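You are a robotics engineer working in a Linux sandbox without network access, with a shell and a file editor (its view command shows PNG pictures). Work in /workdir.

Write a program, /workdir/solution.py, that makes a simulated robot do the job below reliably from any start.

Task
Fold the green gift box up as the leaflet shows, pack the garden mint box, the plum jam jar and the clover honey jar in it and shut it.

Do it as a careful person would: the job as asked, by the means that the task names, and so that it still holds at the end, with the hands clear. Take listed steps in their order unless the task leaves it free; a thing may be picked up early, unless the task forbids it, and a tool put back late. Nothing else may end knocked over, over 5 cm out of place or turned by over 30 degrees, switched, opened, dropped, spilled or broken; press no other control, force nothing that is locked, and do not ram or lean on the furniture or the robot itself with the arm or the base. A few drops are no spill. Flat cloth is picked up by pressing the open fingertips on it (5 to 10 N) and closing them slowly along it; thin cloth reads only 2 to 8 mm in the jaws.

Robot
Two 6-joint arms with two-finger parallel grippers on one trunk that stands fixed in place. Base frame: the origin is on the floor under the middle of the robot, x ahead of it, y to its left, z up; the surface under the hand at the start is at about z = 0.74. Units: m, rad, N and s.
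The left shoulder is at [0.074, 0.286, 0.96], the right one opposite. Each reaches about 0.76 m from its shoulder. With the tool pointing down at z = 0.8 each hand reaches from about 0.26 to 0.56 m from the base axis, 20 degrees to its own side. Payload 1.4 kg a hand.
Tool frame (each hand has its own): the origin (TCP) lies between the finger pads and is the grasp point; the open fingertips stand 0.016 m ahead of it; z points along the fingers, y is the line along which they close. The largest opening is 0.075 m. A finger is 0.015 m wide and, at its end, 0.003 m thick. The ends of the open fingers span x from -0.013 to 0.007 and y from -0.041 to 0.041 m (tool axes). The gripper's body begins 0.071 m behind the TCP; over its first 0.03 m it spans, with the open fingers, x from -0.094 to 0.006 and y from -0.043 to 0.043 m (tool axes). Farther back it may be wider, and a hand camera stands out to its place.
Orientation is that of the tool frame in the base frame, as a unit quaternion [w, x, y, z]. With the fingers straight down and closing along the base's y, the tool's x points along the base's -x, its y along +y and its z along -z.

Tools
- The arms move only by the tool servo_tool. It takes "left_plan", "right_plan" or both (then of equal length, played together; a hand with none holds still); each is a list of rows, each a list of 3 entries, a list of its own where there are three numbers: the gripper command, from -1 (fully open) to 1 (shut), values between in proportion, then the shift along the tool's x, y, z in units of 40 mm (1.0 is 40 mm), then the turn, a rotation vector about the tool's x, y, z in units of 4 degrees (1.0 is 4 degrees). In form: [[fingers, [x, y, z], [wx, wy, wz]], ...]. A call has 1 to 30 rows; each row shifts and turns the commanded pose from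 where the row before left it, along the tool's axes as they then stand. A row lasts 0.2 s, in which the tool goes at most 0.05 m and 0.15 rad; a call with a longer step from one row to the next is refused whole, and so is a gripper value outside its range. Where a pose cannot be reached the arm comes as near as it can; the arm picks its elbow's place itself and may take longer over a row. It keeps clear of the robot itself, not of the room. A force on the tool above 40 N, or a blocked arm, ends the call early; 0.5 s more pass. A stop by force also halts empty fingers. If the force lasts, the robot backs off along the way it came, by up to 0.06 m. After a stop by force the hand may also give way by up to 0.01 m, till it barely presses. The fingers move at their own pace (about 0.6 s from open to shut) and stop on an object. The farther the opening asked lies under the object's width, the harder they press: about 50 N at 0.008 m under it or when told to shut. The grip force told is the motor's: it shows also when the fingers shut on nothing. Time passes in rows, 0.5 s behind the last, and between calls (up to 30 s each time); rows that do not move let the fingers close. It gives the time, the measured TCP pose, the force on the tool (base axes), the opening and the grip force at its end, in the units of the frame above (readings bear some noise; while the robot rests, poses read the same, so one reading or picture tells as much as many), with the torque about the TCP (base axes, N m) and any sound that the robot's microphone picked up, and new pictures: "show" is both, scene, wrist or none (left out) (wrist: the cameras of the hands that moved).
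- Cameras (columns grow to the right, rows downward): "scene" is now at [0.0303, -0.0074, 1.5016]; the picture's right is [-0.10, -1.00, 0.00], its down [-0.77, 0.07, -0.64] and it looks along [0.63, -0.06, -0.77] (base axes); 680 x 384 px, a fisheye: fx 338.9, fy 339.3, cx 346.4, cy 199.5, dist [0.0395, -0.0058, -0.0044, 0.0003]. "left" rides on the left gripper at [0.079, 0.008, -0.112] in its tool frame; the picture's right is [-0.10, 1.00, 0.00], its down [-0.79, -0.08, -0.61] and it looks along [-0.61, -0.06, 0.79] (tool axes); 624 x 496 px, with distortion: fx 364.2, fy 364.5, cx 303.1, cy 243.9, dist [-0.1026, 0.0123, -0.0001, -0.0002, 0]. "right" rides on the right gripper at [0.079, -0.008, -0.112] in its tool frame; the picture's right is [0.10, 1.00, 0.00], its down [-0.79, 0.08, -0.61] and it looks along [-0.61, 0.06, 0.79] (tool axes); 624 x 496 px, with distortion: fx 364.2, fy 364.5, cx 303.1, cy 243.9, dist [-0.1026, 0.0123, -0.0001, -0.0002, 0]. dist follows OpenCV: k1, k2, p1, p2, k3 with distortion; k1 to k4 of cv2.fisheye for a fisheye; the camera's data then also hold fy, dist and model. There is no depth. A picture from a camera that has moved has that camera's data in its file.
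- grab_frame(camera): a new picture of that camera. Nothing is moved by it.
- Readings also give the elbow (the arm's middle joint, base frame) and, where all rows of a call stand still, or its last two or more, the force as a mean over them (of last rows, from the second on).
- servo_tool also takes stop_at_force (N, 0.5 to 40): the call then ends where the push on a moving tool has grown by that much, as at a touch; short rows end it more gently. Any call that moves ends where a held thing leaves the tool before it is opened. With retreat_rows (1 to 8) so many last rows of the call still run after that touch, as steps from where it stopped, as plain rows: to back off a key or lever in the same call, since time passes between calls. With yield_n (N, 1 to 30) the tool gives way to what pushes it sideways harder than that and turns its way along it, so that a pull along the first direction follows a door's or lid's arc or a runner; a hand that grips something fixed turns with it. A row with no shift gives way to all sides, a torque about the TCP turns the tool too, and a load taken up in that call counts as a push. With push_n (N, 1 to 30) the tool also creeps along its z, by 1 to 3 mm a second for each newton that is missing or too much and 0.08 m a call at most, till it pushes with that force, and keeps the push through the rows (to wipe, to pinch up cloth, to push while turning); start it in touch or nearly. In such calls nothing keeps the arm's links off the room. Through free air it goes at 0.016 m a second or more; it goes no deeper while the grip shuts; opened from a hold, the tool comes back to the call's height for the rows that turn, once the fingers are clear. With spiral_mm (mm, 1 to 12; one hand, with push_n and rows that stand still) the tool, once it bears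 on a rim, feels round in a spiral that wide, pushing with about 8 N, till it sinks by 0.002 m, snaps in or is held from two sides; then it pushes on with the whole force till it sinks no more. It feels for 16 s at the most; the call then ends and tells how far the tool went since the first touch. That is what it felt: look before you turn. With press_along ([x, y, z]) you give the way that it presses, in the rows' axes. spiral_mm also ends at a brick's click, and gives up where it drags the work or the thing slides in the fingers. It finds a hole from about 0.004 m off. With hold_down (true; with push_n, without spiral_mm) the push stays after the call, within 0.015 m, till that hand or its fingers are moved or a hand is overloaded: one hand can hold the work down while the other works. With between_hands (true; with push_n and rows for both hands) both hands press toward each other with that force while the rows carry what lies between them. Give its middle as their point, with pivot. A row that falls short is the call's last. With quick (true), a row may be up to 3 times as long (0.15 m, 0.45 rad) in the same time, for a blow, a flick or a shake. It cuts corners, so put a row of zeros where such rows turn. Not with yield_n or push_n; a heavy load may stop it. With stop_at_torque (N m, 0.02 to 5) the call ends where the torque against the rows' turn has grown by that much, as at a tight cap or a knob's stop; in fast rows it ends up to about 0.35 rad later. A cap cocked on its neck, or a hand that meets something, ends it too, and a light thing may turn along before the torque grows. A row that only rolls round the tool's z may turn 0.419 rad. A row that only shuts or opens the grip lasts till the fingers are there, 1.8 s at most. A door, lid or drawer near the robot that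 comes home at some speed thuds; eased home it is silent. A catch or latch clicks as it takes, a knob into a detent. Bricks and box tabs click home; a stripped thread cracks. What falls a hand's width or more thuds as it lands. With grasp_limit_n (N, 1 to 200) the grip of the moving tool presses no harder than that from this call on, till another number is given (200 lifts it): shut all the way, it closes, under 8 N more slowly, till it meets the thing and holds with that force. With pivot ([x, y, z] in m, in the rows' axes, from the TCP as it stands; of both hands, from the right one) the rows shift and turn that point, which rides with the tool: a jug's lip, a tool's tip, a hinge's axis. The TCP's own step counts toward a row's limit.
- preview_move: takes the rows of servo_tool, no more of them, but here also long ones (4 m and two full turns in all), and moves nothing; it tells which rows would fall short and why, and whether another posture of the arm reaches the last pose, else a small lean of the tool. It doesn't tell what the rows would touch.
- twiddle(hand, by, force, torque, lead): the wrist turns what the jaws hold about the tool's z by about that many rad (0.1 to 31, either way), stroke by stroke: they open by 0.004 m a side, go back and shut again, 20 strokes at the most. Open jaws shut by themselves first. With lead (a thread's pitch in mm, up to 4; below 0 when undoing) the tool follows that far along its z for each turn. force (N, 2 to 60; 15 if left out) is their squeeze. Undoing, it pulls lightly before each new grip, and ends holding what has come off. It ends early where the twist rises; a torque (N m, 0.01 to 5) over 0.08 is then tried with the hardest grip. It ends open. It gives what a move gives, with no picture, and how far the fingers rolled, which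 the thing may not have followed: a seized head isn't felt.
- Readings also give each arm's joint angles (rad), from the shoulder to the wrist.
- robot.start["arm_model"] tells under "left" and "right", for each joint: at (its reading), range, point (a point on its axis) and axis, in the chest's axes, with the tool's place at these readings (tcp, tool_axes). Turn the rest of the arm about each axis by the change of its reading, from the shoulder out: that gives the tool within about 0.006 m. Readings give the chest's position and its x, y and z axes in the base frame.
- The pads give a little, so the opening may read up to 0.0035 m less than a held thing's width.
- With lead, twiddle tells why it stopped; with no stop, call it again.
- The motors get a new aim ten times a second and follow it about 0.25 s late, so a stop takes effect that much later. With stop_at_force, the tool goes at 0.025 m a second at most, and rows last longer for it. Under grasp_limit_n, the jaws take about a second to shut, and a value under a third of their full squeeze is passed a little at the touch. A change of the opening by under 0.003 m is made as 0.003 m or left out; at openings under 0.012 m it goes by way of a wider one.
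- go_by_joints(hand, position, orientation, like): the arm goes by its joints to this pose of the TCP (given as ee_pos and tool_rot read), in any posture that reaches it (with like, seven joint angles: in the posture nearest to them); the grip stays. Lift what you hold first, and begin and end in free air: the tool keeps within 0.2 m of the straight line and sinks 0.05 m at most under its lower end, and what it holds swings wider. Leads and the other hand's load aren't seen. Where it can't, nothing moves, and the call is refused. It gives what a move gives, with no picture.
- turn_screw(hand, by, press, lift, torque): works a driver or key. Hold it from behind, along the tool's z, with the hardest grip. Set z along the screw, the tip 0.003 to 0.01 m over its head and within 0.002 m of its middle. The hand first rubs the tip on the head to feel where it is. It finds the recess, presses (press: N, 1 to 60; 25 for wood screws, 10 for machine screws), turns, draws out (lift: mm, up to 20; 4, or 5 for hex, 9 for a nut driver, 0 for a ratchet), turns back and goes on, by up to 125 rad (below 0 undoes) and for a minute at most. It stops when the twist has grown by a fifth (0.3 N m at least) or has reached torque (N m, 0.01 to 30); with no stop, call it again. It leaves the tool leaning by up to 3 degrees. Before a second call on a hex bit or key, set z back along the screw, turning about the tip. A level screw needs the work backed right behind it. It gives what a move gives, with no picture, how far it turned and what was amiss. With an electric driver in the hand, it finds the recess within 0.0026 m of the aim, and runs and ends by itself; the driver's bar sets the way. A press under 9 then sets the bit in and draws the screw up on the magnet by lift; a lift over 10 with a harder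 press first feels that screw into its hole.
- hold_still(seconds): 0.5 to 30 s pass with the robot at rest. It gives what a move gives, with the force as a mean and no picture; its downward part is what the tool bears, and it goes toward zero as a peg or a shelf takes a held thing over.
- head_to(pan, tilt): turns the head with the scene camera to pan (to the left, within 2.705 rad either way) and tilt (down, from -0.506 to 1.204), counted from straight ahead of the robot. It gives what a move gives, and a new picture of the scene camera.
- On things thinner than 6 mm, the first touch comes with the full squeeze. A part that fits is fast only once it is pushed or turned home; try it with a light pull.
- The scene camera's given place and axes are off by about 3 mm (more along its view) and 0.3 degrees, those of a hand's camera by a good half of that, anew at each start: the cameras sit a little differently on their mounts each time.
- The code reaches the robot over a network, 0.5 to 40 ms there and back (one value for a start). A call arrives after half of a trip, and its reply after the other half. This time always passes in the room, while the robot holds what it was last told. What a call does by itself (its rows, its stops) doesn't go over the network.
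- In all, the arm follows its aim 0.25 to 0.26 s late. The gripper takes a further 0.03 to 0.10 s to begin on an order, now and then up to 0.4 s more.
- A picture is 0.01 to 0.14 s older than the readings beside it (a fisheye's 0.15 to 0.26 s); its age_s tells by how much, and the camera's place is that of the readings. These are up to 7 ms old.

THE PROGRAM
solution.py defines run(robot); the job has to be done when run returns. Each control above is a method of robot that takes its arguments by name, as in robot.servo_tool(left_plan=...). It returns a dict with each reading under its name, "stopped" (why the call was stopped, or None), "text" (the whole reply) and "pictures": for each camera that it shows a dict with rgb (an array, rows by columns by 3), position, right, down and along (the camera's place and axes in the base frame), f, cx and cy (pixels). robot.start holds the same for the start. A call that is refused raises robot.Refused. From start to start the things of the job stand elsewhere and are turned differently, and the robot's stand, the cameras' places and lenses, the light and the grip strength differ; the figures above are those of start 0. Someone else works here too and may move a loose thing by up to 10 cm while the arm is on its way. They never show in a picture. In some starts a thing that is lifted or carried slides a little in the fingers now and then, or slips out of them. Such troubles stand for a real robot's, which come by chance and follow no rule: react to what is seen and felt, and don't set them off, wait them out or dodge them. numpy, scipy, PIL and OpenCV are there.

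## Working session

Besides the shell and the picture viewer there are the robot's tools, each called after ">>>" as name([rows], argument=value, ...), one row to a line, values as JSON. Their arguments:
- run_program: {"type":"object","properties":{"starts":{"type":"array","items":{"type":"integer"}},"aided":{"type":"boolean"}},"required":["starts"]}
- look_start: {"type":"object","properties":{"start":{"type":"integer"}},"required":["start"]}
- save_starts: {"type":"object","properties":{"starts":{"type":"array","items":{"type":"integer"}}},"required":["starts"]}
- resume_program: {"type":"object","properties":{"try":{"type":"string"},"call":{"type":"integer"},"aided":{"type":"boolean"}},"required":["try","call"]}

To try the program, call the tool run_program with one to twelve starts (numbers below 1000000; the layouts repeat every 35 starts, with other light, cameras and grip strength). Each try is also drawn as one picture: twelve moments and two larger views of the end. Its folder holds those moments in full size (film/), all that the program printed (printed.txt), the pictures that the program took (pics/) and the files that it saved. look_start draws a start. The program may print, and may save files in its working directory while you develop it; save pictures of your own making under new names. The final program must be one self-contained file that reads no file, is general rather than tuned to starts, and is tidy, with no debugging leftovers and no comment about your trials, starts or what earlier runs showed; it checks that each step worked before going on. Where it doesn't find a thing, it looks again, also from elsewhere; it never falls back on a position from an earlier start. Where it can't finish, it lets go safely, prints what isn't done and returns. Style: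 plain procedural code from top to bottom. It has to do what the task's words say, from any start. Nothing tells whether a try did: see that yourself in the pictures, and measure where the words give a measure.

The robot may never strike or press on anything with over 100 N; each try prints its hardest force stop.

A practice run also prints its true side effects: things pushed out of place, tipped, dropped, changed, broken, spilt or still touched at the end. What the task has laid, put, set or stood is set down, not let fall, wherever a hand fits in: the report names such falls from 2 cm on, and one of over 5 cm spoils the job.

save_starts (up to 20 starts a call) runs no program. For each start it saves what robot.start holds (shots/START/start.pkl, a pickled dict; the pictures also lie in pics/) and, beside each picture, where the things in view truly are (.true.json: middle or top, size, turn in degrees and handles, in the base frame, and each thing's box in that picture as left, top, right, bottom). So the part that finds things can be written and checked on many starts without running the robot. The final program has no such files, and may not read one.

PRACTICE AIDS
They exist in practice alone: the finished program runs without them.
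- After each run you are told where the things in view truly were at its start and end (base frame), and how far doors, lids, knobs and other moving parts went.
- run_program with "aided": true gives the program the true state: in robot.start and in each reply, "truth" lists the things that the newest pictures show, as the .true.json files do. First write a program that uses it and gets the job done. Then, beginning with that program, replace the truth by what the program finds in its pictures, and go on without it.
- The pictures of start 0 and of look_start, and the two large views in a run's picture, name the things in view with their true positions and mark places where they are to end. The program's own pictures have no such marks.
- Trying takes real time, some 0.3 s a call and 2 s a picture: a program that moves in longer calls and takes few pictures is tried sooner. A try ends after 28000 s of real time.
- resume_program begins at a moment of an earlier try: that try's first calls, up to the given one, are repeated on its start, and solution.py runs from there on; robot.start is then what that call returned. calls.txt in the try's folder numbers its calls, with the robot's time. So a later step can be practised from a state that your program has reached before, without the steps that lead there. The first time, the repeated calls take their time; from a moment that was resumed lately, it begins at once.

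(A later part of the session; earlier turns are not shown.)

```bash
cd /workdir/dev && cat table.py main.py
```

```text
# ---------------------------------------------------------------- finding the blank and calibrating on it
def park(h):
    travel(h, (vec(0.34, 0.47 * SIDE[h], 0.96), hand(180 + 25 * SIDE[h], 180 + 30 * SIDE[h], 15), 75, NONE))
def find_blank():
    for pan in (0.1, 0.6, -0.5):
        read(S['robot'].head_to(pan=pan, tilt=1.0))
        wait(0.5)
        views = [snap('scene')]
        KNOWN[:3] = 0.47 * np.cos(pan + 0.35), 0.47 * np.sin(pan + 0.35), -np.pi / 2
        search_box(views, 0.216, 0.018, 170, 10)
        if search_box(views, 0.015, 0.005, 9, 3) > 0.75:
            DOUBT[:] = fit(views, (8, 4, 3, 2), loosen({}))[0]
            return
    raise RuntimeError('the flat box is not to be seen')
def in_free_air(h, q):
    p, R = fk(h, q)
    hull = p + R @ TIP + HULL @ R.T
    return (hull > [0.21, -0.62, TABLE + 0.1]).all() and (hull < [0.6, 0.62, 1.3]).all() and (hull[:, 1] * SIDE[h] > -0.32).all() and p[0] > 0.27
def go_to_viewpoint(h, dice):
    """takes the hand to one more posture from which its camera sees the blank"""
    for _ in range(9000):
        R = hand(*dice.uniform([0, 0, 0], [360, 360, 55]))
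        camera = world(dice.uniform([-110, -40, 0], [110, 150, 0])) - R @ S[h]['eye'][1][:, 2] * dice.uniform(0.25, 0.42)
        p = camera - R @ S[h]['eye'][0]
        q, margin = reading_for(h, p, R)
        if margin > 0.15 and all(in_free_air(h, between) for between in np.linspace(q, S[h]['q'], 10)[:-1]):
            travel(h, (p + R @ TIP, R, 75, NONE))
            return
    raise RuntimeError('the %s camera finds no view of the blank' % h)
def calibrate(h, count):
    """learns from pictures of the flat blank how the arm and its camera truly stand"""
    dice = np.random.default_rng(count)
    for _ in range(3):
        look()
        views = [snap('scene')]
        for _ in range(count):
            go_to_viewpoint(h, dice)
            views.append(snap(h))
        while not all(in_free_air(h, q) for q in np.linspace(S[h]['q'], S[h]['parked'], 10)[1:-1]):
            go_to_viewpoint(h, dice)
        park(h)
        before = KNOWN[:3].copy()
        look()
        if np.abs((KNOWN[:3] - before) / [0.002, 0.002, 0.01]).max() < 1:
            break
    prior, doubt = loosen({}), DOUBT.copy()
    for view in views:
        unsure = DOUBT[SLOT[view['camera']], SLOT[view['camera']]].trace() > 0.002
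        DOUBT[:] = fit([view], (45, 30, 20, 12, 8, 5, 3, 2) if unsure else (16, 12, 8, 5, 3, 2), KNOWN.copy())[0]
    DOUBT[:] = doubt
    DOUBT[:], agree = fit(views, (4, 3, 2, 2), prior)
    if agree < 40 * count:
        raise RuntimeError('the %s camera does not make out the blank' % h)

# ---------------------------------------------------------------- the table and the tray
def level_grid(centre, cells, cell):
    return centre + np.mgrid[-cells:cells + 1, -cells:cells + 1, 0:1][..., 0].transpose(1, 2, 0) * cell
def from_above(view, centre, cells, cell):
    """the logarithms of red, green and blue on a level grid around a point (rows along x, columns along y), and where they are known"""
    C, A, _ = camera_pose(view)
    rays = (level_grid(centre, cells, cell) - C) @ A
    image = pick(view['rgb'], project(view, rays))
    return np.log(np.float32(image) + 8).transpose(2, 0, 1), image.any(2) & (rays[..., 2] > 0.55 * np.linalg.norm(rays, axis=2))
def best_match(maps, pattern, size, centre, cell, turns, margin=1):
    """slides and turns a pattern, a function of x and y in mm, over maps; gives its best place, turn and score"""
    n, best = int(size / cell / 1000), (None, 0, -np.inf)
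    x, y = np.mgrid[-n:n + 1, -n:n + 1] * cell * 1000
    for yaw in turns:
        kernels = pattern(x * cos(yaw) + y * sin(yaw), y * cos(yaw) - x * sin(yaw))
        scores = [cv2.filter2D(np.float32(image), -1, np.float32(kernel), borderType=cv2.BORDER_CONSTANT) for image, kernel in zip(maps, kernels)]
        least = np.min(scores, 0)
        score = (least + np.minimum(scores, 2 * least).mean(0))[margin:-margin, margin:-margin] / 2
        if score.max() > best[2]:
            best = centre + cell * vec(*(np.array(np.unravel_index(score.argmax(), score.shape)) - len(score) // 2), 0), yaw, score.max()
    return best
def share(mask):
    return mask / mask.sum()
def survey_table():
    """gives how near the table's front edge is, and how far the room behind the box's place reaches"""
    (red, green, blue), _ = from_above(snap('scene'), vec(0.5, 0.1, TABLE), 100, 0.004)
    wood = wooden(red, green, blue)
    free = wood & (green > np.median(green[wood]) - 0.35) | (green - red > -0.07) & (green - blue > 0.2)
    near = np.flatnonzero(free[:88, 25:175].mean(1) < 0.3).max(initial=0)
    far = 113 + np.flatnonzero(free[113:, 107:158].mean(1) < 0.8).min(initial=88)
    return 0.1 + 0.004 * near, 0.1 + 0.004 * far
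def tray_pattern(x, y):
    beyond = np.maximum(np.abs(x) - 65, np.abs(y) - 135)
    return [(share((beyond < 0) & (beyond > -22)) - share((beyond > 0) & (beyond < 22))) / 2]
def find_tray(view, near=vec(0.45, -0.2, 0), span=0.36):
    """gives the middle of the tray at the height of its rim and its turn, or None"""
    centre, turns = vec(*near[:2], TABLE + 0.011), range(0, 180, 5)
    for cell in (0.005, 0.002):
        (red, green, blue), known = from_above(view, centre, int(span / cell), cell)
        wood = wooden(red, green, blue)
        if not wood.any():
            return None
        grey = np.clip(4 - 6 * (red - blue) / np.percentile((red - blue)[wood], 60), -1, 1)
        grey = np.where(green - red > 0.15, -1, grey) * (known & (green > np.median(green[wood]) - 0.6))
        centre, yaw, score = best_match([grey], tray_pattern, 175, centre, cell, turns)
        span, turns = 0.19, np.arange(yaw - 4, yaw + 4.1)
    return (centre, yaw) if score > 0.5 else None
def slide_tray(tray, goal):
    """the right hand takes the tray by a long rim and slides its middle to that y"""
    h = 'right'
    def way(centre, yaw):
        choices = []
        for lean in (0, 20, 40):
            for side, along in ((1, 90), (1, -90), (-1, 90), (-1, -90)):
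                R = hand(yaw + along, yaw + along, lean)
                p = centre + side * vec(cos(yaw), sin(yaw), 0) * 0.067 + UP * (0.007 * sin(lean) - 0.006)
                end, off = p + [0, goal - centre[1], 0], UP * 0.07 - R[:, 2] * 0.05
                choices.append([(place, R, 34, NONE) for place in (p + off, p, end, end + off)])
        return easiest(h, choices)
    for _ in range(3):
        travel(h, way(*tray)[0])
        before, tray = tray[0], find_tray(snap(h), tray[0], 0.26) or tray
        if np.linalg.norm(tray[0] - before) < 0.015:
            break
    above, (p, R, _, _), (end, *_), away = way(*tray)
    travel(h, above)
    move(h, [(p + UP * 0.018, R, 34, NONE)])
    settle(h)
    move(h, [(p, R, 34, -3 * UP)], speed=30)
    press = -UP * bear(h, 6)
    move(h, [(p, R, 0, press)], rest=5, grasp_limit_n=35)
    if S[h]['width'] > 1.5:
        move(h, [(end, R, 0, press + [0, 3 * np.sign(end[1] - p[1]), 0])], speed=50)
        p = end
    move(h, [(p, R, 24, NONE)], rest=2, grasp_limit_n=200)
    move(h, [(p + away[0] - end, R, 24, NONE)])
    park(h)
def blank_points(place, points):
    return points @ rz(place[2]).T / 1000 + [*place[:2], TABLE]
def tray_gap(tray, shift, points):
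    """how near these points come to the tray when it is shifted that far to the left"""
    within = np.abs((points - tray[0] - [0, shift, 0]) @ turn(UP, tray[1]))[:, :2] - [0.065, 0.135]
    return np.linalg.norm(np.maximum(within, 0), axis=1).min()
def clear_the_way(places):
    """slides the tray to the right if the blank would come near it at any of these places"""
    swept = np.vstack([blank_points(place, EDGE_POINT[EDGE_CUT]) for place in places])
    for _ in range(3):
        tray = find_tray(snap('scene'))
        if tray is None or tray_gap(tray, 0, swept) > 0.045:
            return
        S.setdefault('tray', tray[0][1])
        slide_tray(tray, tray[0][1] - next(shift for shift in np.arange(0.02, 1, 0.005) if tray_gap(tray, -shift, swept) > 0.06))
def put_tray_back():
    """slides the tray back to where it stood, as far as the box leaves room"""
    box = world(np.mgrid[-100:101:20, -60:61:20, 0:1].reshape(3, -1).T)
    for _ in range(3):
        tray = find_tray(snap('scene'))
        check(tray, 'the tray is not to be seen')
        way = S['tray'] - tray[0][1]
        shift = next((shift for shift in np.arange(0, way, 0.004) if tray_gap(tray, shift, box) < 0.02), way)
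        if abs(shift) < 0.015:
            break
        slide_tray(tray, tray[0][1] + shift)
    check(abs(way) < 0.05, 'the tray is not back at its place')
def drag_blank(goal):
    """two fingertips press on the flat blank and take it to its place, stretch by stretch"""
    spots = np.c_[np.mgrid[-200:201:20, -100:260:20].reshape(2, -1).T, np.full(378, CARD)]
    flat = [i for i, name in enumerate(NAMES) if name not in S['bent']]
    spots = spots[np.isin([panel_at(spots[:, :2] + 18 * vec(cos(a), sin(a))) for a in range(0, 360, 45)], flat).all(0)]
    for tries in range(9):
        look()
        way = goal - KNOWN[:3]
        way[2] = (way[2] + np.pi) % (2 * np.pi) - np.pi
        if np.abs(way / [0.008, 0.015, 0.07]).max() < max(1, tries / 3):
            return
        places = np.linspace(KNOWN[:3], KNOWN[:3] + way / max(1, abs(way[2]) / 0.65), 6)
        paths, keys = np.array([blank_points(place, spots) for place in places]), {}
        for h in SIDE:
            distance = np.linalg.norm((paths - shoulder(h))[..., :2], axis=2)
            fault = np.max([max(0.3, S['edge'] + 0.03) - paths[..., 0], distance - 0.57, 0.27 - distance, 0 * distance], axis=(0, 1))
            aside = np.minimum(SIDE[h] * (paths[..., 1] - places[:, 1:2]), 0.12).min(0)
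            k = np.argmax(aside - 10 * fault - 0.2 * np.linalg.norm(spots, axis=1) / 1000)
            path, (x, y, _) = paths[:, k], shoulder(h) - paths[3, k]
            R = hand(*np.degrees([np.arctan2(y, x)] * 2), np.interp(distance[:, k].max(), [0.36, 0.57], [0, 40]))
            pull = 4 * (path[-1] - path[0]) / np.linalg.norm(path[-1] - path[0])
            keys[h] = [(p + UP * 0.007 * max(0, -R[2, 0]), R, 0, pull) for p in path]
            travel(h, (path[0] + UP * 0.08, R, 0, NONE))
        before = KNOWN[:2].copy()
        look(*SIDE)
        if np.linalg.norm(KNOWN[:2] - before) < 0.012:
            move_both(*[[(p + UP * 0.012, R, 0, NONE)] for p, R, _, _ in (keys[h][0] for h in SIDE)])
            move_both(*[[(*keys[h][0][:3], -press * UP) for press in (4, 10)] for h in SIDE], speed=30)
            for h in SIDE:
                if S[h]['force'][2] < 10:
                    bear(h, 10)
            move_both(*[[(p, R, 0, pull + S[h]['aim'][3]) for p, R, _, pull in keys[h]] for h in SIDE], speed=50)
            for h in 2 * list(SIDE):
                settle(h, 6, 1)
            move_both(*[[(p + UP * lift, R, 0, NONE) for lift in (0, 0.09)] for p, R, _, _ in (keys[h][-1] for h in SIDE)])
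            KNOWN[:3] = places[-1]
        for h in SIDE:
            park(h)
    raise RuntimeError('the blank cannot be brought to a working place')
def workplace(offset):
    """the place for folding, turned by so many degrees from the left arm's line"""
    return vec(S['x'], 0.17, np.arctan2(-0.13, S['x'] - 0.06) + np.radians(offset))
def lay_out():
    for h in SIDE:
        park(h)
        S[h]['parked'] = S[h]['q']
    find_blank()
    for h in SIDE:
        calibrate(h, 7)
    S['edge'], far = survey_table()
    S['x'] = max(np.clip(far - 0.3, 0.355, 0.375), S['edge'] + 0.075)
    goal = workplace(-71) - [0, 0.02, 0]
    persist(clear_the_way, [*np.linspace(KNOWN[:3], goal, 6), workplace(-60), workplace(-46)], hands=['right'])
    persist(drag_blank, goal)
    read(S['robot'].head_to(pan=0.1, tilt=1.0))
    for h in SIDE:
        calibrate(h, 10)

# ---------------------------------------------------------------- the job
STEPS = (('laying the blank out', lay_out), ('bending the flaps', bend_flaps), ('folding the back ears', fold_back_ears),
         ('raising the front wall', fold_front), ('folding the front ears', fold_front_ears),
         ('raising the back wall and locking the right wall', fold_right_side), ('locking the left wall', fold_left_side),
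         ('packing the gifts', pack_all), ('folding the wings', fold_wings), ('shutting the lid', close_lid), ('tidying up', tidy_up))
def run(robot):
    begin(robot)
    for done, (_, step) in enumerate(STEPS):
        try:
            step()
        except (RuntimeError, robot.Refused) as trouble:
            print('Stopped, as %s. Not done: %s.' % (trouble, ', '.join(words for words, _ in STEPS[done:])))
            for h in SIDE:
                try:
                    withdraw(h)
                except (RuntimeError, robot.Refused) as trouble:
                    print('The %s hand could not back off fully, as %s.' % (h, trouble))
            return
    print('The box is folded, packed and shut.')
```

```bash
cd /workdir/dev && cat fold.py
```

```text
# ---------------------------------------------------------------- holding and carrying
def other(h):
    return 'left' if h == 'right' else 'right'
def own(h, R):
    """an orientation meant for the right side of the box, as the hand h needs it on its own side"""
    return R if h == 'right' else np.diag([-1, 1, 1]) @ R @ np.diag([1, -1, 1])
def across(h, v):
    return vec(*v) * [-SIDE[h], 1, 1]
def sided(h, p, R, width, force=NONE):
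    return pose(across(h, p), own(h, R), width, across(h, force))
def finger(h, p, R, width, which, force=NONE):
    """like sided, but p is the straight edge of one fingertip, the one on the side 'which'"""
    return sided(h, vec(*p) - R @ [7, np.sign(R[:, 1] @ which) * width / 2, 0], R, width, force)
def stand_by(h, width=0):
    keys = [sided(h, p, hand(-25, -25, lean), width) for p in ((215, 15, 135), (215, -40, 135), (215, 70, 135)) for lean in (15, 35)]
    travel(h, max(keys, key=lambda key: min(0, margin_at(h, key))))
def withdraw(h):
    """eases off, lets go, and backs the hand out along its fingers and upward"""
    p, R = ease_off(h)
    width = min(75, S[h]['width'] + 20) if S[h]['width'] > 1 else 0
    move(h, [(p, R, width, NONE)], rest=3, grasp_limit_n=200)
    back = -R[:, 2] * 0.06
    back[0] = max(back[0], min(0, 0.2 - np.min(p[0] + HULL @ R[0])))
    for place in (p + back / 2 + UP * 0.005, p + back, p + back + UP * np.clip(TABLE + 0.15 - p[2] - back[2], 0, 0.1)):
        if margin_at(h, (place, R)) > -0.05:
            move(h, [(place, R, width, NONE)], speed=70)
def persist(step, *arguments, hands=SIDE, creases=()):
    """does a step; after a mishap these hands back off, the box and these creases are measured afresh, and the step is begun anew"""
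    for tries_left in (2, 1, 0):
        try:
            return step(*arguments)
        except RuntimeError as trouble:
            if not tries_left:
                raise
            print('Trying again, as', trouble)
            for h in SIDE:
                if h not in hands:
                    move(h, [S[h]['aim']])
            for h in hands:
                withdraw(h)
                if S['bent']:
                    stand_by(h, 40)
                else:
                    park(h)
            look(*hands, anew=creases)
def hold_base(h, p, R, newtons):
    """shut fingertips hold the base down"""
    travel(h, sided(h, vec(*p, 100) - R[:, 2] * [40, 40, 0], R, 0))
    look(h)
    move(h, [sided(h, (*p, 16), R, 0)])
    settle(h, 2.5)
    move(h, [sided(h, (*p, 3), R, 0, -3 * UP)], speed=30)
    bear(h, newtons)
def brace(h, x, y):
    """the holding hand adds this push along the table"""
    p, R, w, F = S[h]['aim']
    move(h, [(p, R, w, box_frame()[1] @ vec(x, y, F[2]))], rest=0)
def let_go(h, width=30, height=0.09):
    p, R, w, F = S[h]['aim']
    move(h, [(p, R, w, NONE)], rest=0)
    if width:
        move(h, [(p, R, width, NONE)], rest=2, grasp_limit_n=200)
    move(h, [(p + UP * 0.03, R, width, NONE), (p + UP * height - R[:, 2] * [0.04, 0.04, 0], R, width, NONE)])
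def carry(h, goal):
    """slides the box, which this hand grips by a wall, to that place on the table"""
    for _ in range(3):
        look()
        way = goal - KNOWN[:3]
        if np.abs(way / [0.007, 0.012, 0.05]).max() < 1:
            return
        (_, _, w, F), (p, R), origin = S[h]['aim'], tip(h), box_frame()[0]
        p[2] = S[h]['aim'][0][2]
        keys = [(origin + [*way[:2] * t, 0.004] + rz(way[2] * t) @ (p - origin), rz(way[2] * t) @ R, w, NONE) for t in np.linspace(0, 1, 5)]
        move(h, keys, speed=60)
        settle(h, 3, 2)
        move(h, [(keys[-1][0] - UP * 0.004, keys[-1][1], w, F)], speed=60)
        KNOWN[:3] = goal
    look()
    check(np.abs((goal - KNOWN[:3]) / [0.02, 0.03, 0.15]).max() < 1, 'the box does not follow the hand')

# ---------------------------------------------------------------- bending the creases of the flat blank
def springs_back_to(most):
    return 0.66 * most - 12
def pinch(name, at, most, wanted):
    """one fingertip holds the card down at a crease while the other lifts the panel by its edge, till it stays that far up"""
    h, camera, leans, squeeze = ('right', 0, (38,), 12) if name == 'front' else ('left', -90, (0, 8, 16, 24, 32), 9)
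    _, _, out, outline = PANELS[name]
    o = vec(cos(out), sin(out), 0)
    length = np.max((np.array(outline) - at) @ o[:2])
    start = length + 12
    def key(R, d, degrees, z=3, gap=start, width=start, press=0):
        T = turn([-o[1], o[0], 0], -degrees)
        return pose(vec(*at, z) - o * d + T @ (o * gap / 2 + UP * 7 * max(0, -R[2, 0])), T @ R, width, -UP * press)
    above = easiest(h, [[key(hand(camera, camera, lean), 5, a, z) for a, z in ((-3, 70), (-3, 3), (most, 3))] for lean in leans])[0]
    R, likely = turn([-o[1], o[0], 0], -3) @ box_frame()[1].T @ above[1], angle(name)
    travel(h, above)
    for _ in range(6):
        look(h, expect={name: likely})
        raised = max(0, angle(name))
        if raised > wanted:
            return
        tilt = next((a for a in range(most, 38, -3) if margin_at(h, key(R, 5, a)) > 0.12), 38)
        move(h, [key(R, 5, -3, 45), key(R, 5, -3, 14)])
        settle(h)
        move(h, [key(R, 5, -3, press=4)], speed=30)
        press = bear(h, 12 + squeeze)
        d = start / 2 - (local(tip(h)[0]) - vec(*at, 0)) @ o
        move(h, [key(R, d, -3, gap=length * cos(raised) + d, width=0, press=press)], rest=5, grasp_limit_n=squeeze + 5)
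        gap = S[h]['width'] + 2
        if gap > 0.7 * length:
            move(h, [key(R, d, a, gap=gap - 2 * sin(a), width=0, press=press) for a in np.linspace(2, tilt, 10)], speed=60, rest=2, grasp_limit_n=squeeze)
            move(h, [key(R, d, a, gap=gap, width=0, press=press) for a in np.linspace(tilt, tilt * 0.6, 4)], speed=80, rest=0)
            move(h, [key(R, d, tilt * 0.6, press=press / 2)], rest=2, grasp_limit_n=200)
            move(h, [key(R, d, tilt * 0.4, 15), key(R, d, 0, 20), key(R, d, 0, 80)])
            likely = springs_back_to(raised + tilt)
        else:
            move(h, [key(R, d, -3, 6), key(R, d, 0, 80)], grasp_limit_n=200)
    raise RuntimeError('the %s does not stay bent' % name)
def fold_back_ear(side):
    """the left hand raises a back ear, takes it by its faces and bends it over till it stays upright"""
    h, name, most = 'left', side + ' back ear', 148
    pinch(name, across(side, (94.9, 86, 0))[:2], 58, 32)
    def key(degrees, r, width, press=0):
        R = turn([0, -SIDE[side], 0], 90 - degrees) @ hand(-90, -90, 41)
        return pose(across(side, (94.9 + r * cos(degrees), 97, 1.5 + r * sin(degrees))), R, width, -UP * press)
    for _ in range(3):
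        first = np.clip(angle(name) + 10, 50, 90)
        travel(h, key(first + 8, 100, 40))
        move(h, [key(first, 65, 40)])
        settle(h)
        move(h, [key(first, 28, 30)], speed=60)
        move(h, [key(first, 28, 0)], rest=5, grasp_limit_n=30)
        move(h, [key(a, 28, 0, 7) for a in np.linspace(first + 4, most, 8)], speed=90)
        wait(5)
        move(h, [key(a, 28, 0, 5) for a in (120, 92)])
        move(h, [key(90, 30, 30)], rest=2, grasp_limit_n=200)
        move(h, [key(90, 110, 50)])
        look(h, expect={name: 86})
        if angle(name) > 79:
            return
        most = min(162, most + 8)
    check(angle(name) > 72, 'the %s does not stay up' % name)
def bend_flaps():
    stand_by('left', 72)
    for name, at, tilt, wanted in (('right inner', (168.2, 0), 55, 13), ('left inner', (-168.2, 0), 55, 13), ('left wing', (-87.1, 190), 52, 11)):
        persist(pinch, name, at, tilt, wanted, hands=['left'], creases=[[name]])
def fold_back_ears():
    for side in ('right', 'left'):
        persist(fold_back_ear, side, hands=['left'], creases=[[side + ' back ear']])
    stand_by('left', 75)

# ---------------------------------------------------------------- front wall and front ears
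def behind(wall, x, degrees, r):
    """a point on the outer face of the front (-1) or back (+1) wall"""
    return vec(x, wall * (59 + r * cos(degrees) + 1.5 * sin(degrees)), 1.5 + r * sin(degrees) - 1.5 * cos(degrees))
def spring(wall, degrees, r):
    """the push that the crease of that wall takes"""
    return vec(0, -wall * sin(degrees), cos(degrees)) * (100 + 1.6 * degrees) / r
def on_front(degrees, push=1, shift=NONE):
    """the right hand astride the front wall: its outer finger rides on the wall's edge, and later pushes on its face"""
    r, width, lean, below, more = (np.interp(degrees, (21, 35, 50, 65, 85, 100, 120, 135, 156), values) for values in (
        (62.6, 62.6, 62.6, 62.6, 62.6, 47, 47, 49, 50), (75, 75, 75, 75, 60, 45, 40, 32, 24), (4, 6, 9, 13, 17, 22, 26, 28, 28),
        (17, 17, 18, 18, 17, 0, 0, 0, 0), (0, 0, 0, 0, 0, 1, 1, 1.3, 1.7)))
    force = spring(-1, degrees, 52) * more if more else vec(0, 3.7, 1.3 * (30 < degrees < 60))
    return finger('right', behind(-1, -14, degrees, r) - UP * below + shift, turn([1, 0, 0], lean) @ hand(0, 0, 43), width, [0, -1, 0], force * push)
def raise_front():
    h, most = 'right', 150
    stand_by(h, 72)
    pinch('front', (60, -59), 50, 29)
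    stand_by(h, 75)
    stand_by('left')
    hold_base('left', (79, 32), hand(-12, -12, 37), 27)
    for _ in range(3):
        first = angle('front')
        travel(h, on_front(first, 0, (0, -7, 80)))
        look(h)
        move(h, [on_front(first, 0, (0, -7, 0))])
        settle(h)
        brace('left', 0, -3)
        for stretch in ((first, 35, 50, 65, 85), (100,), (120,), (135, most)):
            move(h, [on_front(a, 1 if first < 55 else min(1, (a - first) / 50)) for a in stretch if a >= first], speed=50)
            settle(h, 2.5)
        wait(10)
        truth() #DEV
        brace('left', 0, 0)
        move(h, [on_front(120, 0, (0, -3, 0)), on_front(100, 0, (0, -5, 0)), on_front(85, 0, (0, -12, 0)), on_front(85, 0, (0, -12, 60))])
        look(h, expect={'front': 89, 'left front ear': -28, 'right front ear': -28})
        if not 72 < angle('front') < 84:
            break
    check(angle('front') > 81, 'the front wall does not stay up')
    stand_by(h)
    let_go('left', 0)
    stand_by('left')
def grip_front(h):
    def key(r, width, press=0):
        return sided(h, behind(-1, 58, angle('front'), r) + [0, 1.5, 0], turn([1, 0, 0], 90 - angle('front')) @ hand(0, 0, 32), width, -UP * press)
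    travel(h, key(115, 40))
    look(h)
    move(h, [key(38, 36)])
    settle(h)
    move(h, [key(38, 0)], rest=5, grasp_limit_n=25)
    check(1 < S[h]['width'] < 8, 'the front wall is not in the %s hand' % h)
    believe({'front': 86})
    move(h, [key(38, 0, 14)])
def fold_front_ear(h):
    """shut fingertips sweep the ear in, while the other hand holds the front wall"""
    name, most = h + ' front ear', 148
    grip_front(other(h))
    carry(other(h), workplace(-60 if h == 'right' else -68))
    def key(degrees, r=38, push=1, gap=0, lift=0):
        along, normal = vec(cos(degrees), sin(degrees), 0), vec(sin(degrees), -cos(degrees), 0)
        p = turn([1, 0, 0], 4) @ (vec(94.9, 0, 24 + lift) + along * r + normal * (6 + gap)) + [0, -59, 1.5]
        return sided(h, p, hand(-12, -8, 36), 0, -normal * 100 / r * push)
    for _ in range(3):
        first = angle(name)
        travel(h, key(first, 45, 0, 24, 70))
        move(h, [key(first, 38, 0, 20)], rest=0)
        move(h, [key(a) for a in np.linspace(first, most, 11)], speed=70)
        settle(h, 2.5, 2)
        wait(8)
        truth() #DEV
        move(h, [key(a, push=0) for a in (125, 105, 85, 65)] + [key(55, 50, 0, 25, 25), key(40, 50, 0, 25, 80)])
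        look(h, expect={name: 88})
        if angle(name) > 81:
            break
        most = min(162, most + 8)
    check(angle(name) > 79, 'the %s does not stay in' % name)
    stand_by(h, 40)
    if h == 'left':
        carry('right', workplace(-46))
    let_go(other(h))
    stand_by(other(h))
def fold_front():
    persist(raise_front, creases=[['front'], ['left front ear'], ['right front ear']])
def fold_front_ears():
    for h in ('right', 'left'):
        persist(fold_front_ear, h, creases=[['front'], [h + ' front ear']])

# ---------------------------------------------------------------- back wall and side walls
def on_lid(degrees, x, width, dip=0, above=0, push=0, press=0, pitch=None):
    """the left hand at the lid's side, its lower finger at the outer face of the lid or its wing"""
    pitch = np.interp(degrees, (20, 37, 50, 65, 77), (-20, 2, 11, 19, 22)) if pitch is None else pitch
    R = turn([1, 0, 0], degrees - 90) @ turn(UP, -dip) @ hand(0, 0, 90 - pitch)
    inward = vec(0, -sin(degrees), cos(degrees))
    p = behind(1, x, degrees, 121) + inward * (above + 1.5 * (width == 0))
    return finger('left', p, R, width, -inward, spring(1, degrees, 121) * push - UP * press)
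def on_wing_root(degrees, width=0, push=1):
    dip = np.interp(degrees, (0, 24, 50, 77), (28, 25, 14, 6))
    return on_lid(degrees, 102, width, dip, 15 * np.tan(np.radians(dip)), push)
def hold_lid(degrees):
    """the left hand, which has the lid by its side, tips it up to that angle and bears down on it"""
    move('left', [on_lid(degrees, 2.6 - local(tip('left')[0])[0], 0, press=4)], speed=60)
    settle('left', 2.5)
def grip_wing():
    """the left hand's lower finger goes under the raised wing, and the jaws take it"""
    h = 'left'
    look(h, expect={'left wing': angle('left wing')})
    back, dip = max(0, angle('back')), np.clip(angle('left wing') + 6, 28, 42)
    def low(x, above, press=0):
        return on_lid(back, x, 40, dip, above, press=press)
    move(h, [low(165, 9)])
    settle(h, 2.5)
    move(h, [low(160, 3, 3), low(125, 3, 2)], speed=40, rest=0)
    move(h, [low(102, 7)], speed=40)
    settle(h, 3)
    move(h, [low(102, 8)[:2] + (8, NONE), on_wing_root(back + 1, push=0)], speed=60, rest=4, grasp_limit_n=30)
    return S[h]['width'] > 1
def raise_back():
    """the left hand lifts the lid by its wing, which brings the back wall up, and takes hold of the lid"""
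    h = 'left'
    hold_base('right', (-5, 30), hand(0, -30, 36), 16)
    for _ in range(3):
        travel(h, on_lid(max(0, angle('back')), 175, 40, 28, 80))
        if grip_wing():
            first = angle('back')
            move(h, [on_wing_root(max(a, first), push=push) for a, push in ((4, 2), (14, 2), (22, 1))], speed=70)
            settle(h, 3)
            move(h, [on_wing_root(max(a, first)) for a in (22, 30, 37, 50, 65, 77, 90)], speed=60, grasp_limit_n=8)
            settle(h, 3)
            move(h, [on_wing_root(a, push=0) for a in (77, 56)], speed=60)
            look(expect={'back': 54, 'left wing': 8})
            move(h, [on_wing_root(56, 22, 0)], rest=2)
            move(h, [on_lid(56, 73, 22, 11)], speed=50)
            settle(h, 3)
            move(h, [on_lid(a, 73, 22, dip, push=0.5) for a, dip in ((66, 6), (77, 2))], speed=60)
            move(h, [on_lid(77, 73, 0, push=0.5)], rest=5, grasp_limit_n=30)
            look(expect={'back': 72, 'lid': 5, 'left wing': 3})
            if S[h]['width'] > 1 and angle('back') > 62:
                let_go('right', 0, 0.11)
                stand_by('right')
                hold_lid(77)
                carry(h, workplace(-46))
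                return
        release_lid()
        look(h, expect={'back': 25, 'left wing': 25})
    raise RuntimeError('the back wall does not come up')
def on_inner(outer, inner, r):
    """a point on the outside of the right inner wall, and the direction into it"""
    top = max(0, min(inner / 2, inner - 22))
    R, t = folded({'right outer': outer, 'right top': top, 'right inner': inner - top})['right inner']
    return R @ [168.2 + r, 20, 0] + t, R[:, 2]
def at_side(h, p, lean, width, force=NONE, pitch=30, which=-1):
    return finger(h, p, turn([0, 1, 0], lean) @ hand(-90, -90, pitch), width, [which, 0, 0], force)
def raise_outer(h):
    """the jaws take the inner wall by its faces and lift the outer wall with it, which breaks that crease in"""
    def key(outer, inner, width, force=NONE, shift=NONE):
        slope = max(58, outer + inner)
        p = np.maximum(on_inner(outer, inner, 60.3)[0] - 20 * vec(cos(slope), 0.7, sin(slope)), (0, 0, 7))
        return at_side(h, p + shift, 90 - slope, width, force, 33, 1)
    outer, inner = max(0, angle(h + ' outer')), angle(h + ' inner')
    travel(h, key(outer, inner, 40, shift=(26, 0, 70)))
    look(h)
    move(h, [key(outer, inner, 40, shift=(24, 0, 2))])
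    settle(h)
    steep = max(inner, 60 - outer)
    move(h, [key(outer, inner, 40)] + [key(outer, a, 40, (-2.5, 0, 0)) for a in np.linspace(inner, steep, 4)], speed=50)
    move(h, [key(outer, steep, 14, (-2, 0, -1))], speed=40)
    settle(h, 2.5, 2)
    truth() #DEV
    move(h, [key(outer, steep, 0, (-2, 0, 0))], rest=5, grasp_limit_n=40)
    check(1 < S[h]['width'] < 8, 'the %s inner wall is not in the hand' % h)
    move(h, [key(o, i, 0, (-4, 0, 1 - o / 25)) for o, i in ((14, 66), (30, 68), (48, 56), (62, 42), (76, 30)) if o > outer], speed=50)
    wait(2)
    truth() #DEV
    move(h, [key(60, 34, 0), key(43, 36, 0)], speed=60)
    move(h, [key(43, 36, 30, shift=(15, 0, 0))], speed=50, rest=2, grasp_limit_n=200)
    move(h, [key(43, 36, 30, shift=shift) for shift in ((20, -8, 42), (95, -8, 42))])
    look(h, expect={h + ' outer': 44, h + ' inner': 30})
    check(angle(h + ' outer') > 25, 'the %s outer wall does not stay up' % h)
def roll_side(h):
    """one finger rolls the inner wall over the ears, while the other keeps the outer wall upright"""
    def push(outer, inner, lean, width, gap=0):
        p, n = on_inner(outer, inner, 43)
        return at_side(h, p - (3 + gap) * n, lean, width, NONE if gap else 3.3 * n if outer < 90 else (-1, 0, -3.3), np.interp(inner, (35, 150), (44, 50)))
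    outer, inner = angle(h + ' outer'), angle(h + ' inner')
    travel(h, push(outer, inner, 32, 60, 55))
    move(h, [push(outer, inner, 32, 60, 10)])
    settle(h)
    stations = [(o, max(i, inner), *more) for o, i, *more in ((55, 40, 32, 60), (72, 48, 32, 60), (88, 62, 30, 60), (90, 86, 24, 59)) if o > min(outer, 89)]
    move(h, [push(outer, inner, 32, 60)] + [push(*station) for station in stations], speed=50, grasp_limit_n=15)
    look(expect={h + ' outer': 84, h + ' inner': 84})
    check(angle(h + ' outer') > 68, 'the %s outer wall does not come up' % h)
    if h == 'right':
        hold_lid(101)
        look(expect={'back': 88, 'lid': 10})
    move(h, [push(90, 110, 14, 54), push(90, 130, 6, 42), push(90, 150, 0, 30)], speed=50, grasp_limit_n=15)
    believe({h + ' front ear': 90, h + ' back ear': 90, h + ' outer': 90, h + ' inner': 150})
    check(tip(h)[0][2] - S[h]['aim'][0][2] < 0.014, 'the %s inner wall does not go down' % h)
def latch_side(h):
    """the palm presses the double wall down while the jaws line its tabs up with the slots, till they click"""
    def clamp(width, press, z=16, rest=3, grip=200):
        move(h, [at_side(h, (95 - width / 2, 20, z), 0, width, -UP * press, 50)], speed=40, rest=rest, grasp_limit_n=grip)
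    look()
    S[h]['contact'], S['clicks'] = vec(0.007, 0, -0.083), 0
    clamp(0, 0, 34, 5)
    check(5 < S[h]['width'] < 14, 'the %s wall is not between the jaws' % h)
    clamp(34, 0, 34, 1)
    clamp(34, 6)
    light = bear(h, 9)
    for newtons in (30, 35, 35):
        check(local(tip(h)[0])[2] < 36, 'the hand does not sit down on the %s wall' % h)
        clamp(34, light)
        hard = bear(h, newtons)
        clamp(34, hard, rest=15)
        clamp(34, light - 3, rest=1)
        clamp(0, light - 3, rest=5)
        clamp(0, hard - 6, rest=2)
        hard = bear(h, newtons)
        for width, grip, rest in ((0, 12, 2), (0, 5, 12), (16, 30, 8)):
            clamp(width, hard, rest=rest, grip=grip)
        if S['clicks'] > 1:
            break
    move(h, [at_side(h, (84, 20, 28), 0, 24, pitch=50)], speed=30, rest=2, grasp_limit_n=200)
    S[h]['contact'] = NONE
    move(h, [at_side(h, (80, 0, 90), 0, 30, pitch=40), at_side(h, (175, -12, 105), 0, 30, pitch=35)])
    check(S['clicks'], 'the %s tabs have not clicked' % h)
    S['locked'] |= {h + ' ' + part for part in ('outer', 'top', 'inner', 'front ear', 'back ear')}
    believe(dict.fromkeys(S['locked'], 90))
    S['bent'] -= S['locked']
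def lid_point(x, lid, s, off=0):
    return vec(x, 60 - s * sin(lid) + off * cos(lid), 64.5 + s * cos(lid) + off * sin(lid))
def on_wing(h, degrees, gap=0, push=1, d=32, face=1):
    """shut fingertips behind (face 1) or before (face -1) the upright lid's wing"""
    along, normal = vec(cos(degrees), -sin(degrees), 0), vec(sin(degrees), cos(degrees), 0) * face
    toward = np.interp(degrees, (0, 40, 140), (-12, -22, -90))
    R = hand(toward, toward, np.interp(degrees, (0, 140), (42, 56)))
    return sided(h, lid_point(87.1, angle('lid'), 52) + along * d + normal * (5 + gap), R, 0, -normal * 3.5 * push)
def bend_wing_back():
    """the left wing is pushed back, out of the way of the rising inner wall"""
    h, name = 'left', 'left wing'
    for most in (-24, -34, -44):
        first = angle(name)
        if first < -2:
            return
        travel(h, on_wing(h, first, 22, 0, 90, -1))
        move(h, [on_wing(h, first, 18, 0, 34, -1)])
        settle(h, 2.5)
        move(h, [on_wing(h, a, 0, 1, 34, -1) for a in np.linspace(first, most, 4)], speed=50, rest=8)
        truth() #DEV
        move(h, [on_wing(h, 0, 15, 0, d, -1) for d in (34, 90)])
        look(h, expect={'lid': 0, name: -6})
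    check(angle(name) < 2, 'the left wing stays in the way')
def fold_side(h):
    if h == 'left':
        bend_wing_back()
        brace('right', -3, 0)
    if angle(h + ' outer') < 25:
        raise_outer(h)
    roll_side(h)
    if h == 'left':
        brace('right', 0, 0)
    latch_side(h)
def grip_side(h, y=-12, pitch=30, press=12):
    travel(h, at_side(h, (75, y - 20, 110), 0, 40, pitch=pitch))
    look(h)
    move(h, [at_side(h, (76, y, 32), 0, 38, pitch=pitch)])
    settle(h)
    move(h, [at_side(h, (95, y, 32), 0, 0, pitch=pitch)], rest=5, grasp_limit_n=30)
    check(5 < S[h]['width'] < 15, 'the %s wall is not in the hand' % h)
    move(h, [at_side(h, (95, y, 32), 0, 0, -press * UP, pitch)])
def release_side(h):
    move(h, [(*S[h]['aim'][:3], NONE)], rest=0)
    move(h, [(*S[h]['aim'][:2], 30, NONE)], rest=2, grasp_limit_n=200)
    move(h, [pose(local(S[h]['aim'][0]) + across(h, shift), box_frame()[1].T @ S[h]['aim'][1], 30) for shift in ((0, -12, 45), (90, -25, 75))])
def release_lid():
    move('left', [(*S['left']['aim'][:2], 50, NONE)], rest=3, grasp_limit_n=200)
    degrees = angle('back')
    move('left', [on_lid(degrees + 6, 165, 50, 28 * cos(degrees), pitch=np.interp(degrees, (0, 80), (-20, 52)))])
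    stand_by('left')
def fold_back_and_right():
    if np.abs((workplace(-46) - KNOWN[:3]) / [0.02, 0.03, 0.15]).max() > 1:
        grip_front('right')
        carry('right', workplace(-46))
        let_go('right')
    raise_back()
    persist(fold_side, 'right', hands=['right'], creases=[['right outer', 'right inner']])
    stand_by('right', 40)
    release_lid()
    look('left', expect={'back': 88, 'lid': 0, 'left wing': 8})
def fold_left():
    grip_side('right', press=20)
    carry('right', vec(0.41, 0.17, np.radians(-88)))
    if 'left top' not in S['locked']:
        persist(fold_side, 'left', hands=['left'], creases=[['left outer', 'left inner']])
        stand_by('left')
    carry('right', vec(0.4, 0.12, np.radians(-82)))
    release_side('right')
def fold_right_side():
    persist(fold_back_and_right, creases=[['back'], ['left wing'], ['right outer', 'right inner']])
def fold_left_side():
    persist(fold_left, creases=[['left outer', 'left inner']])
```

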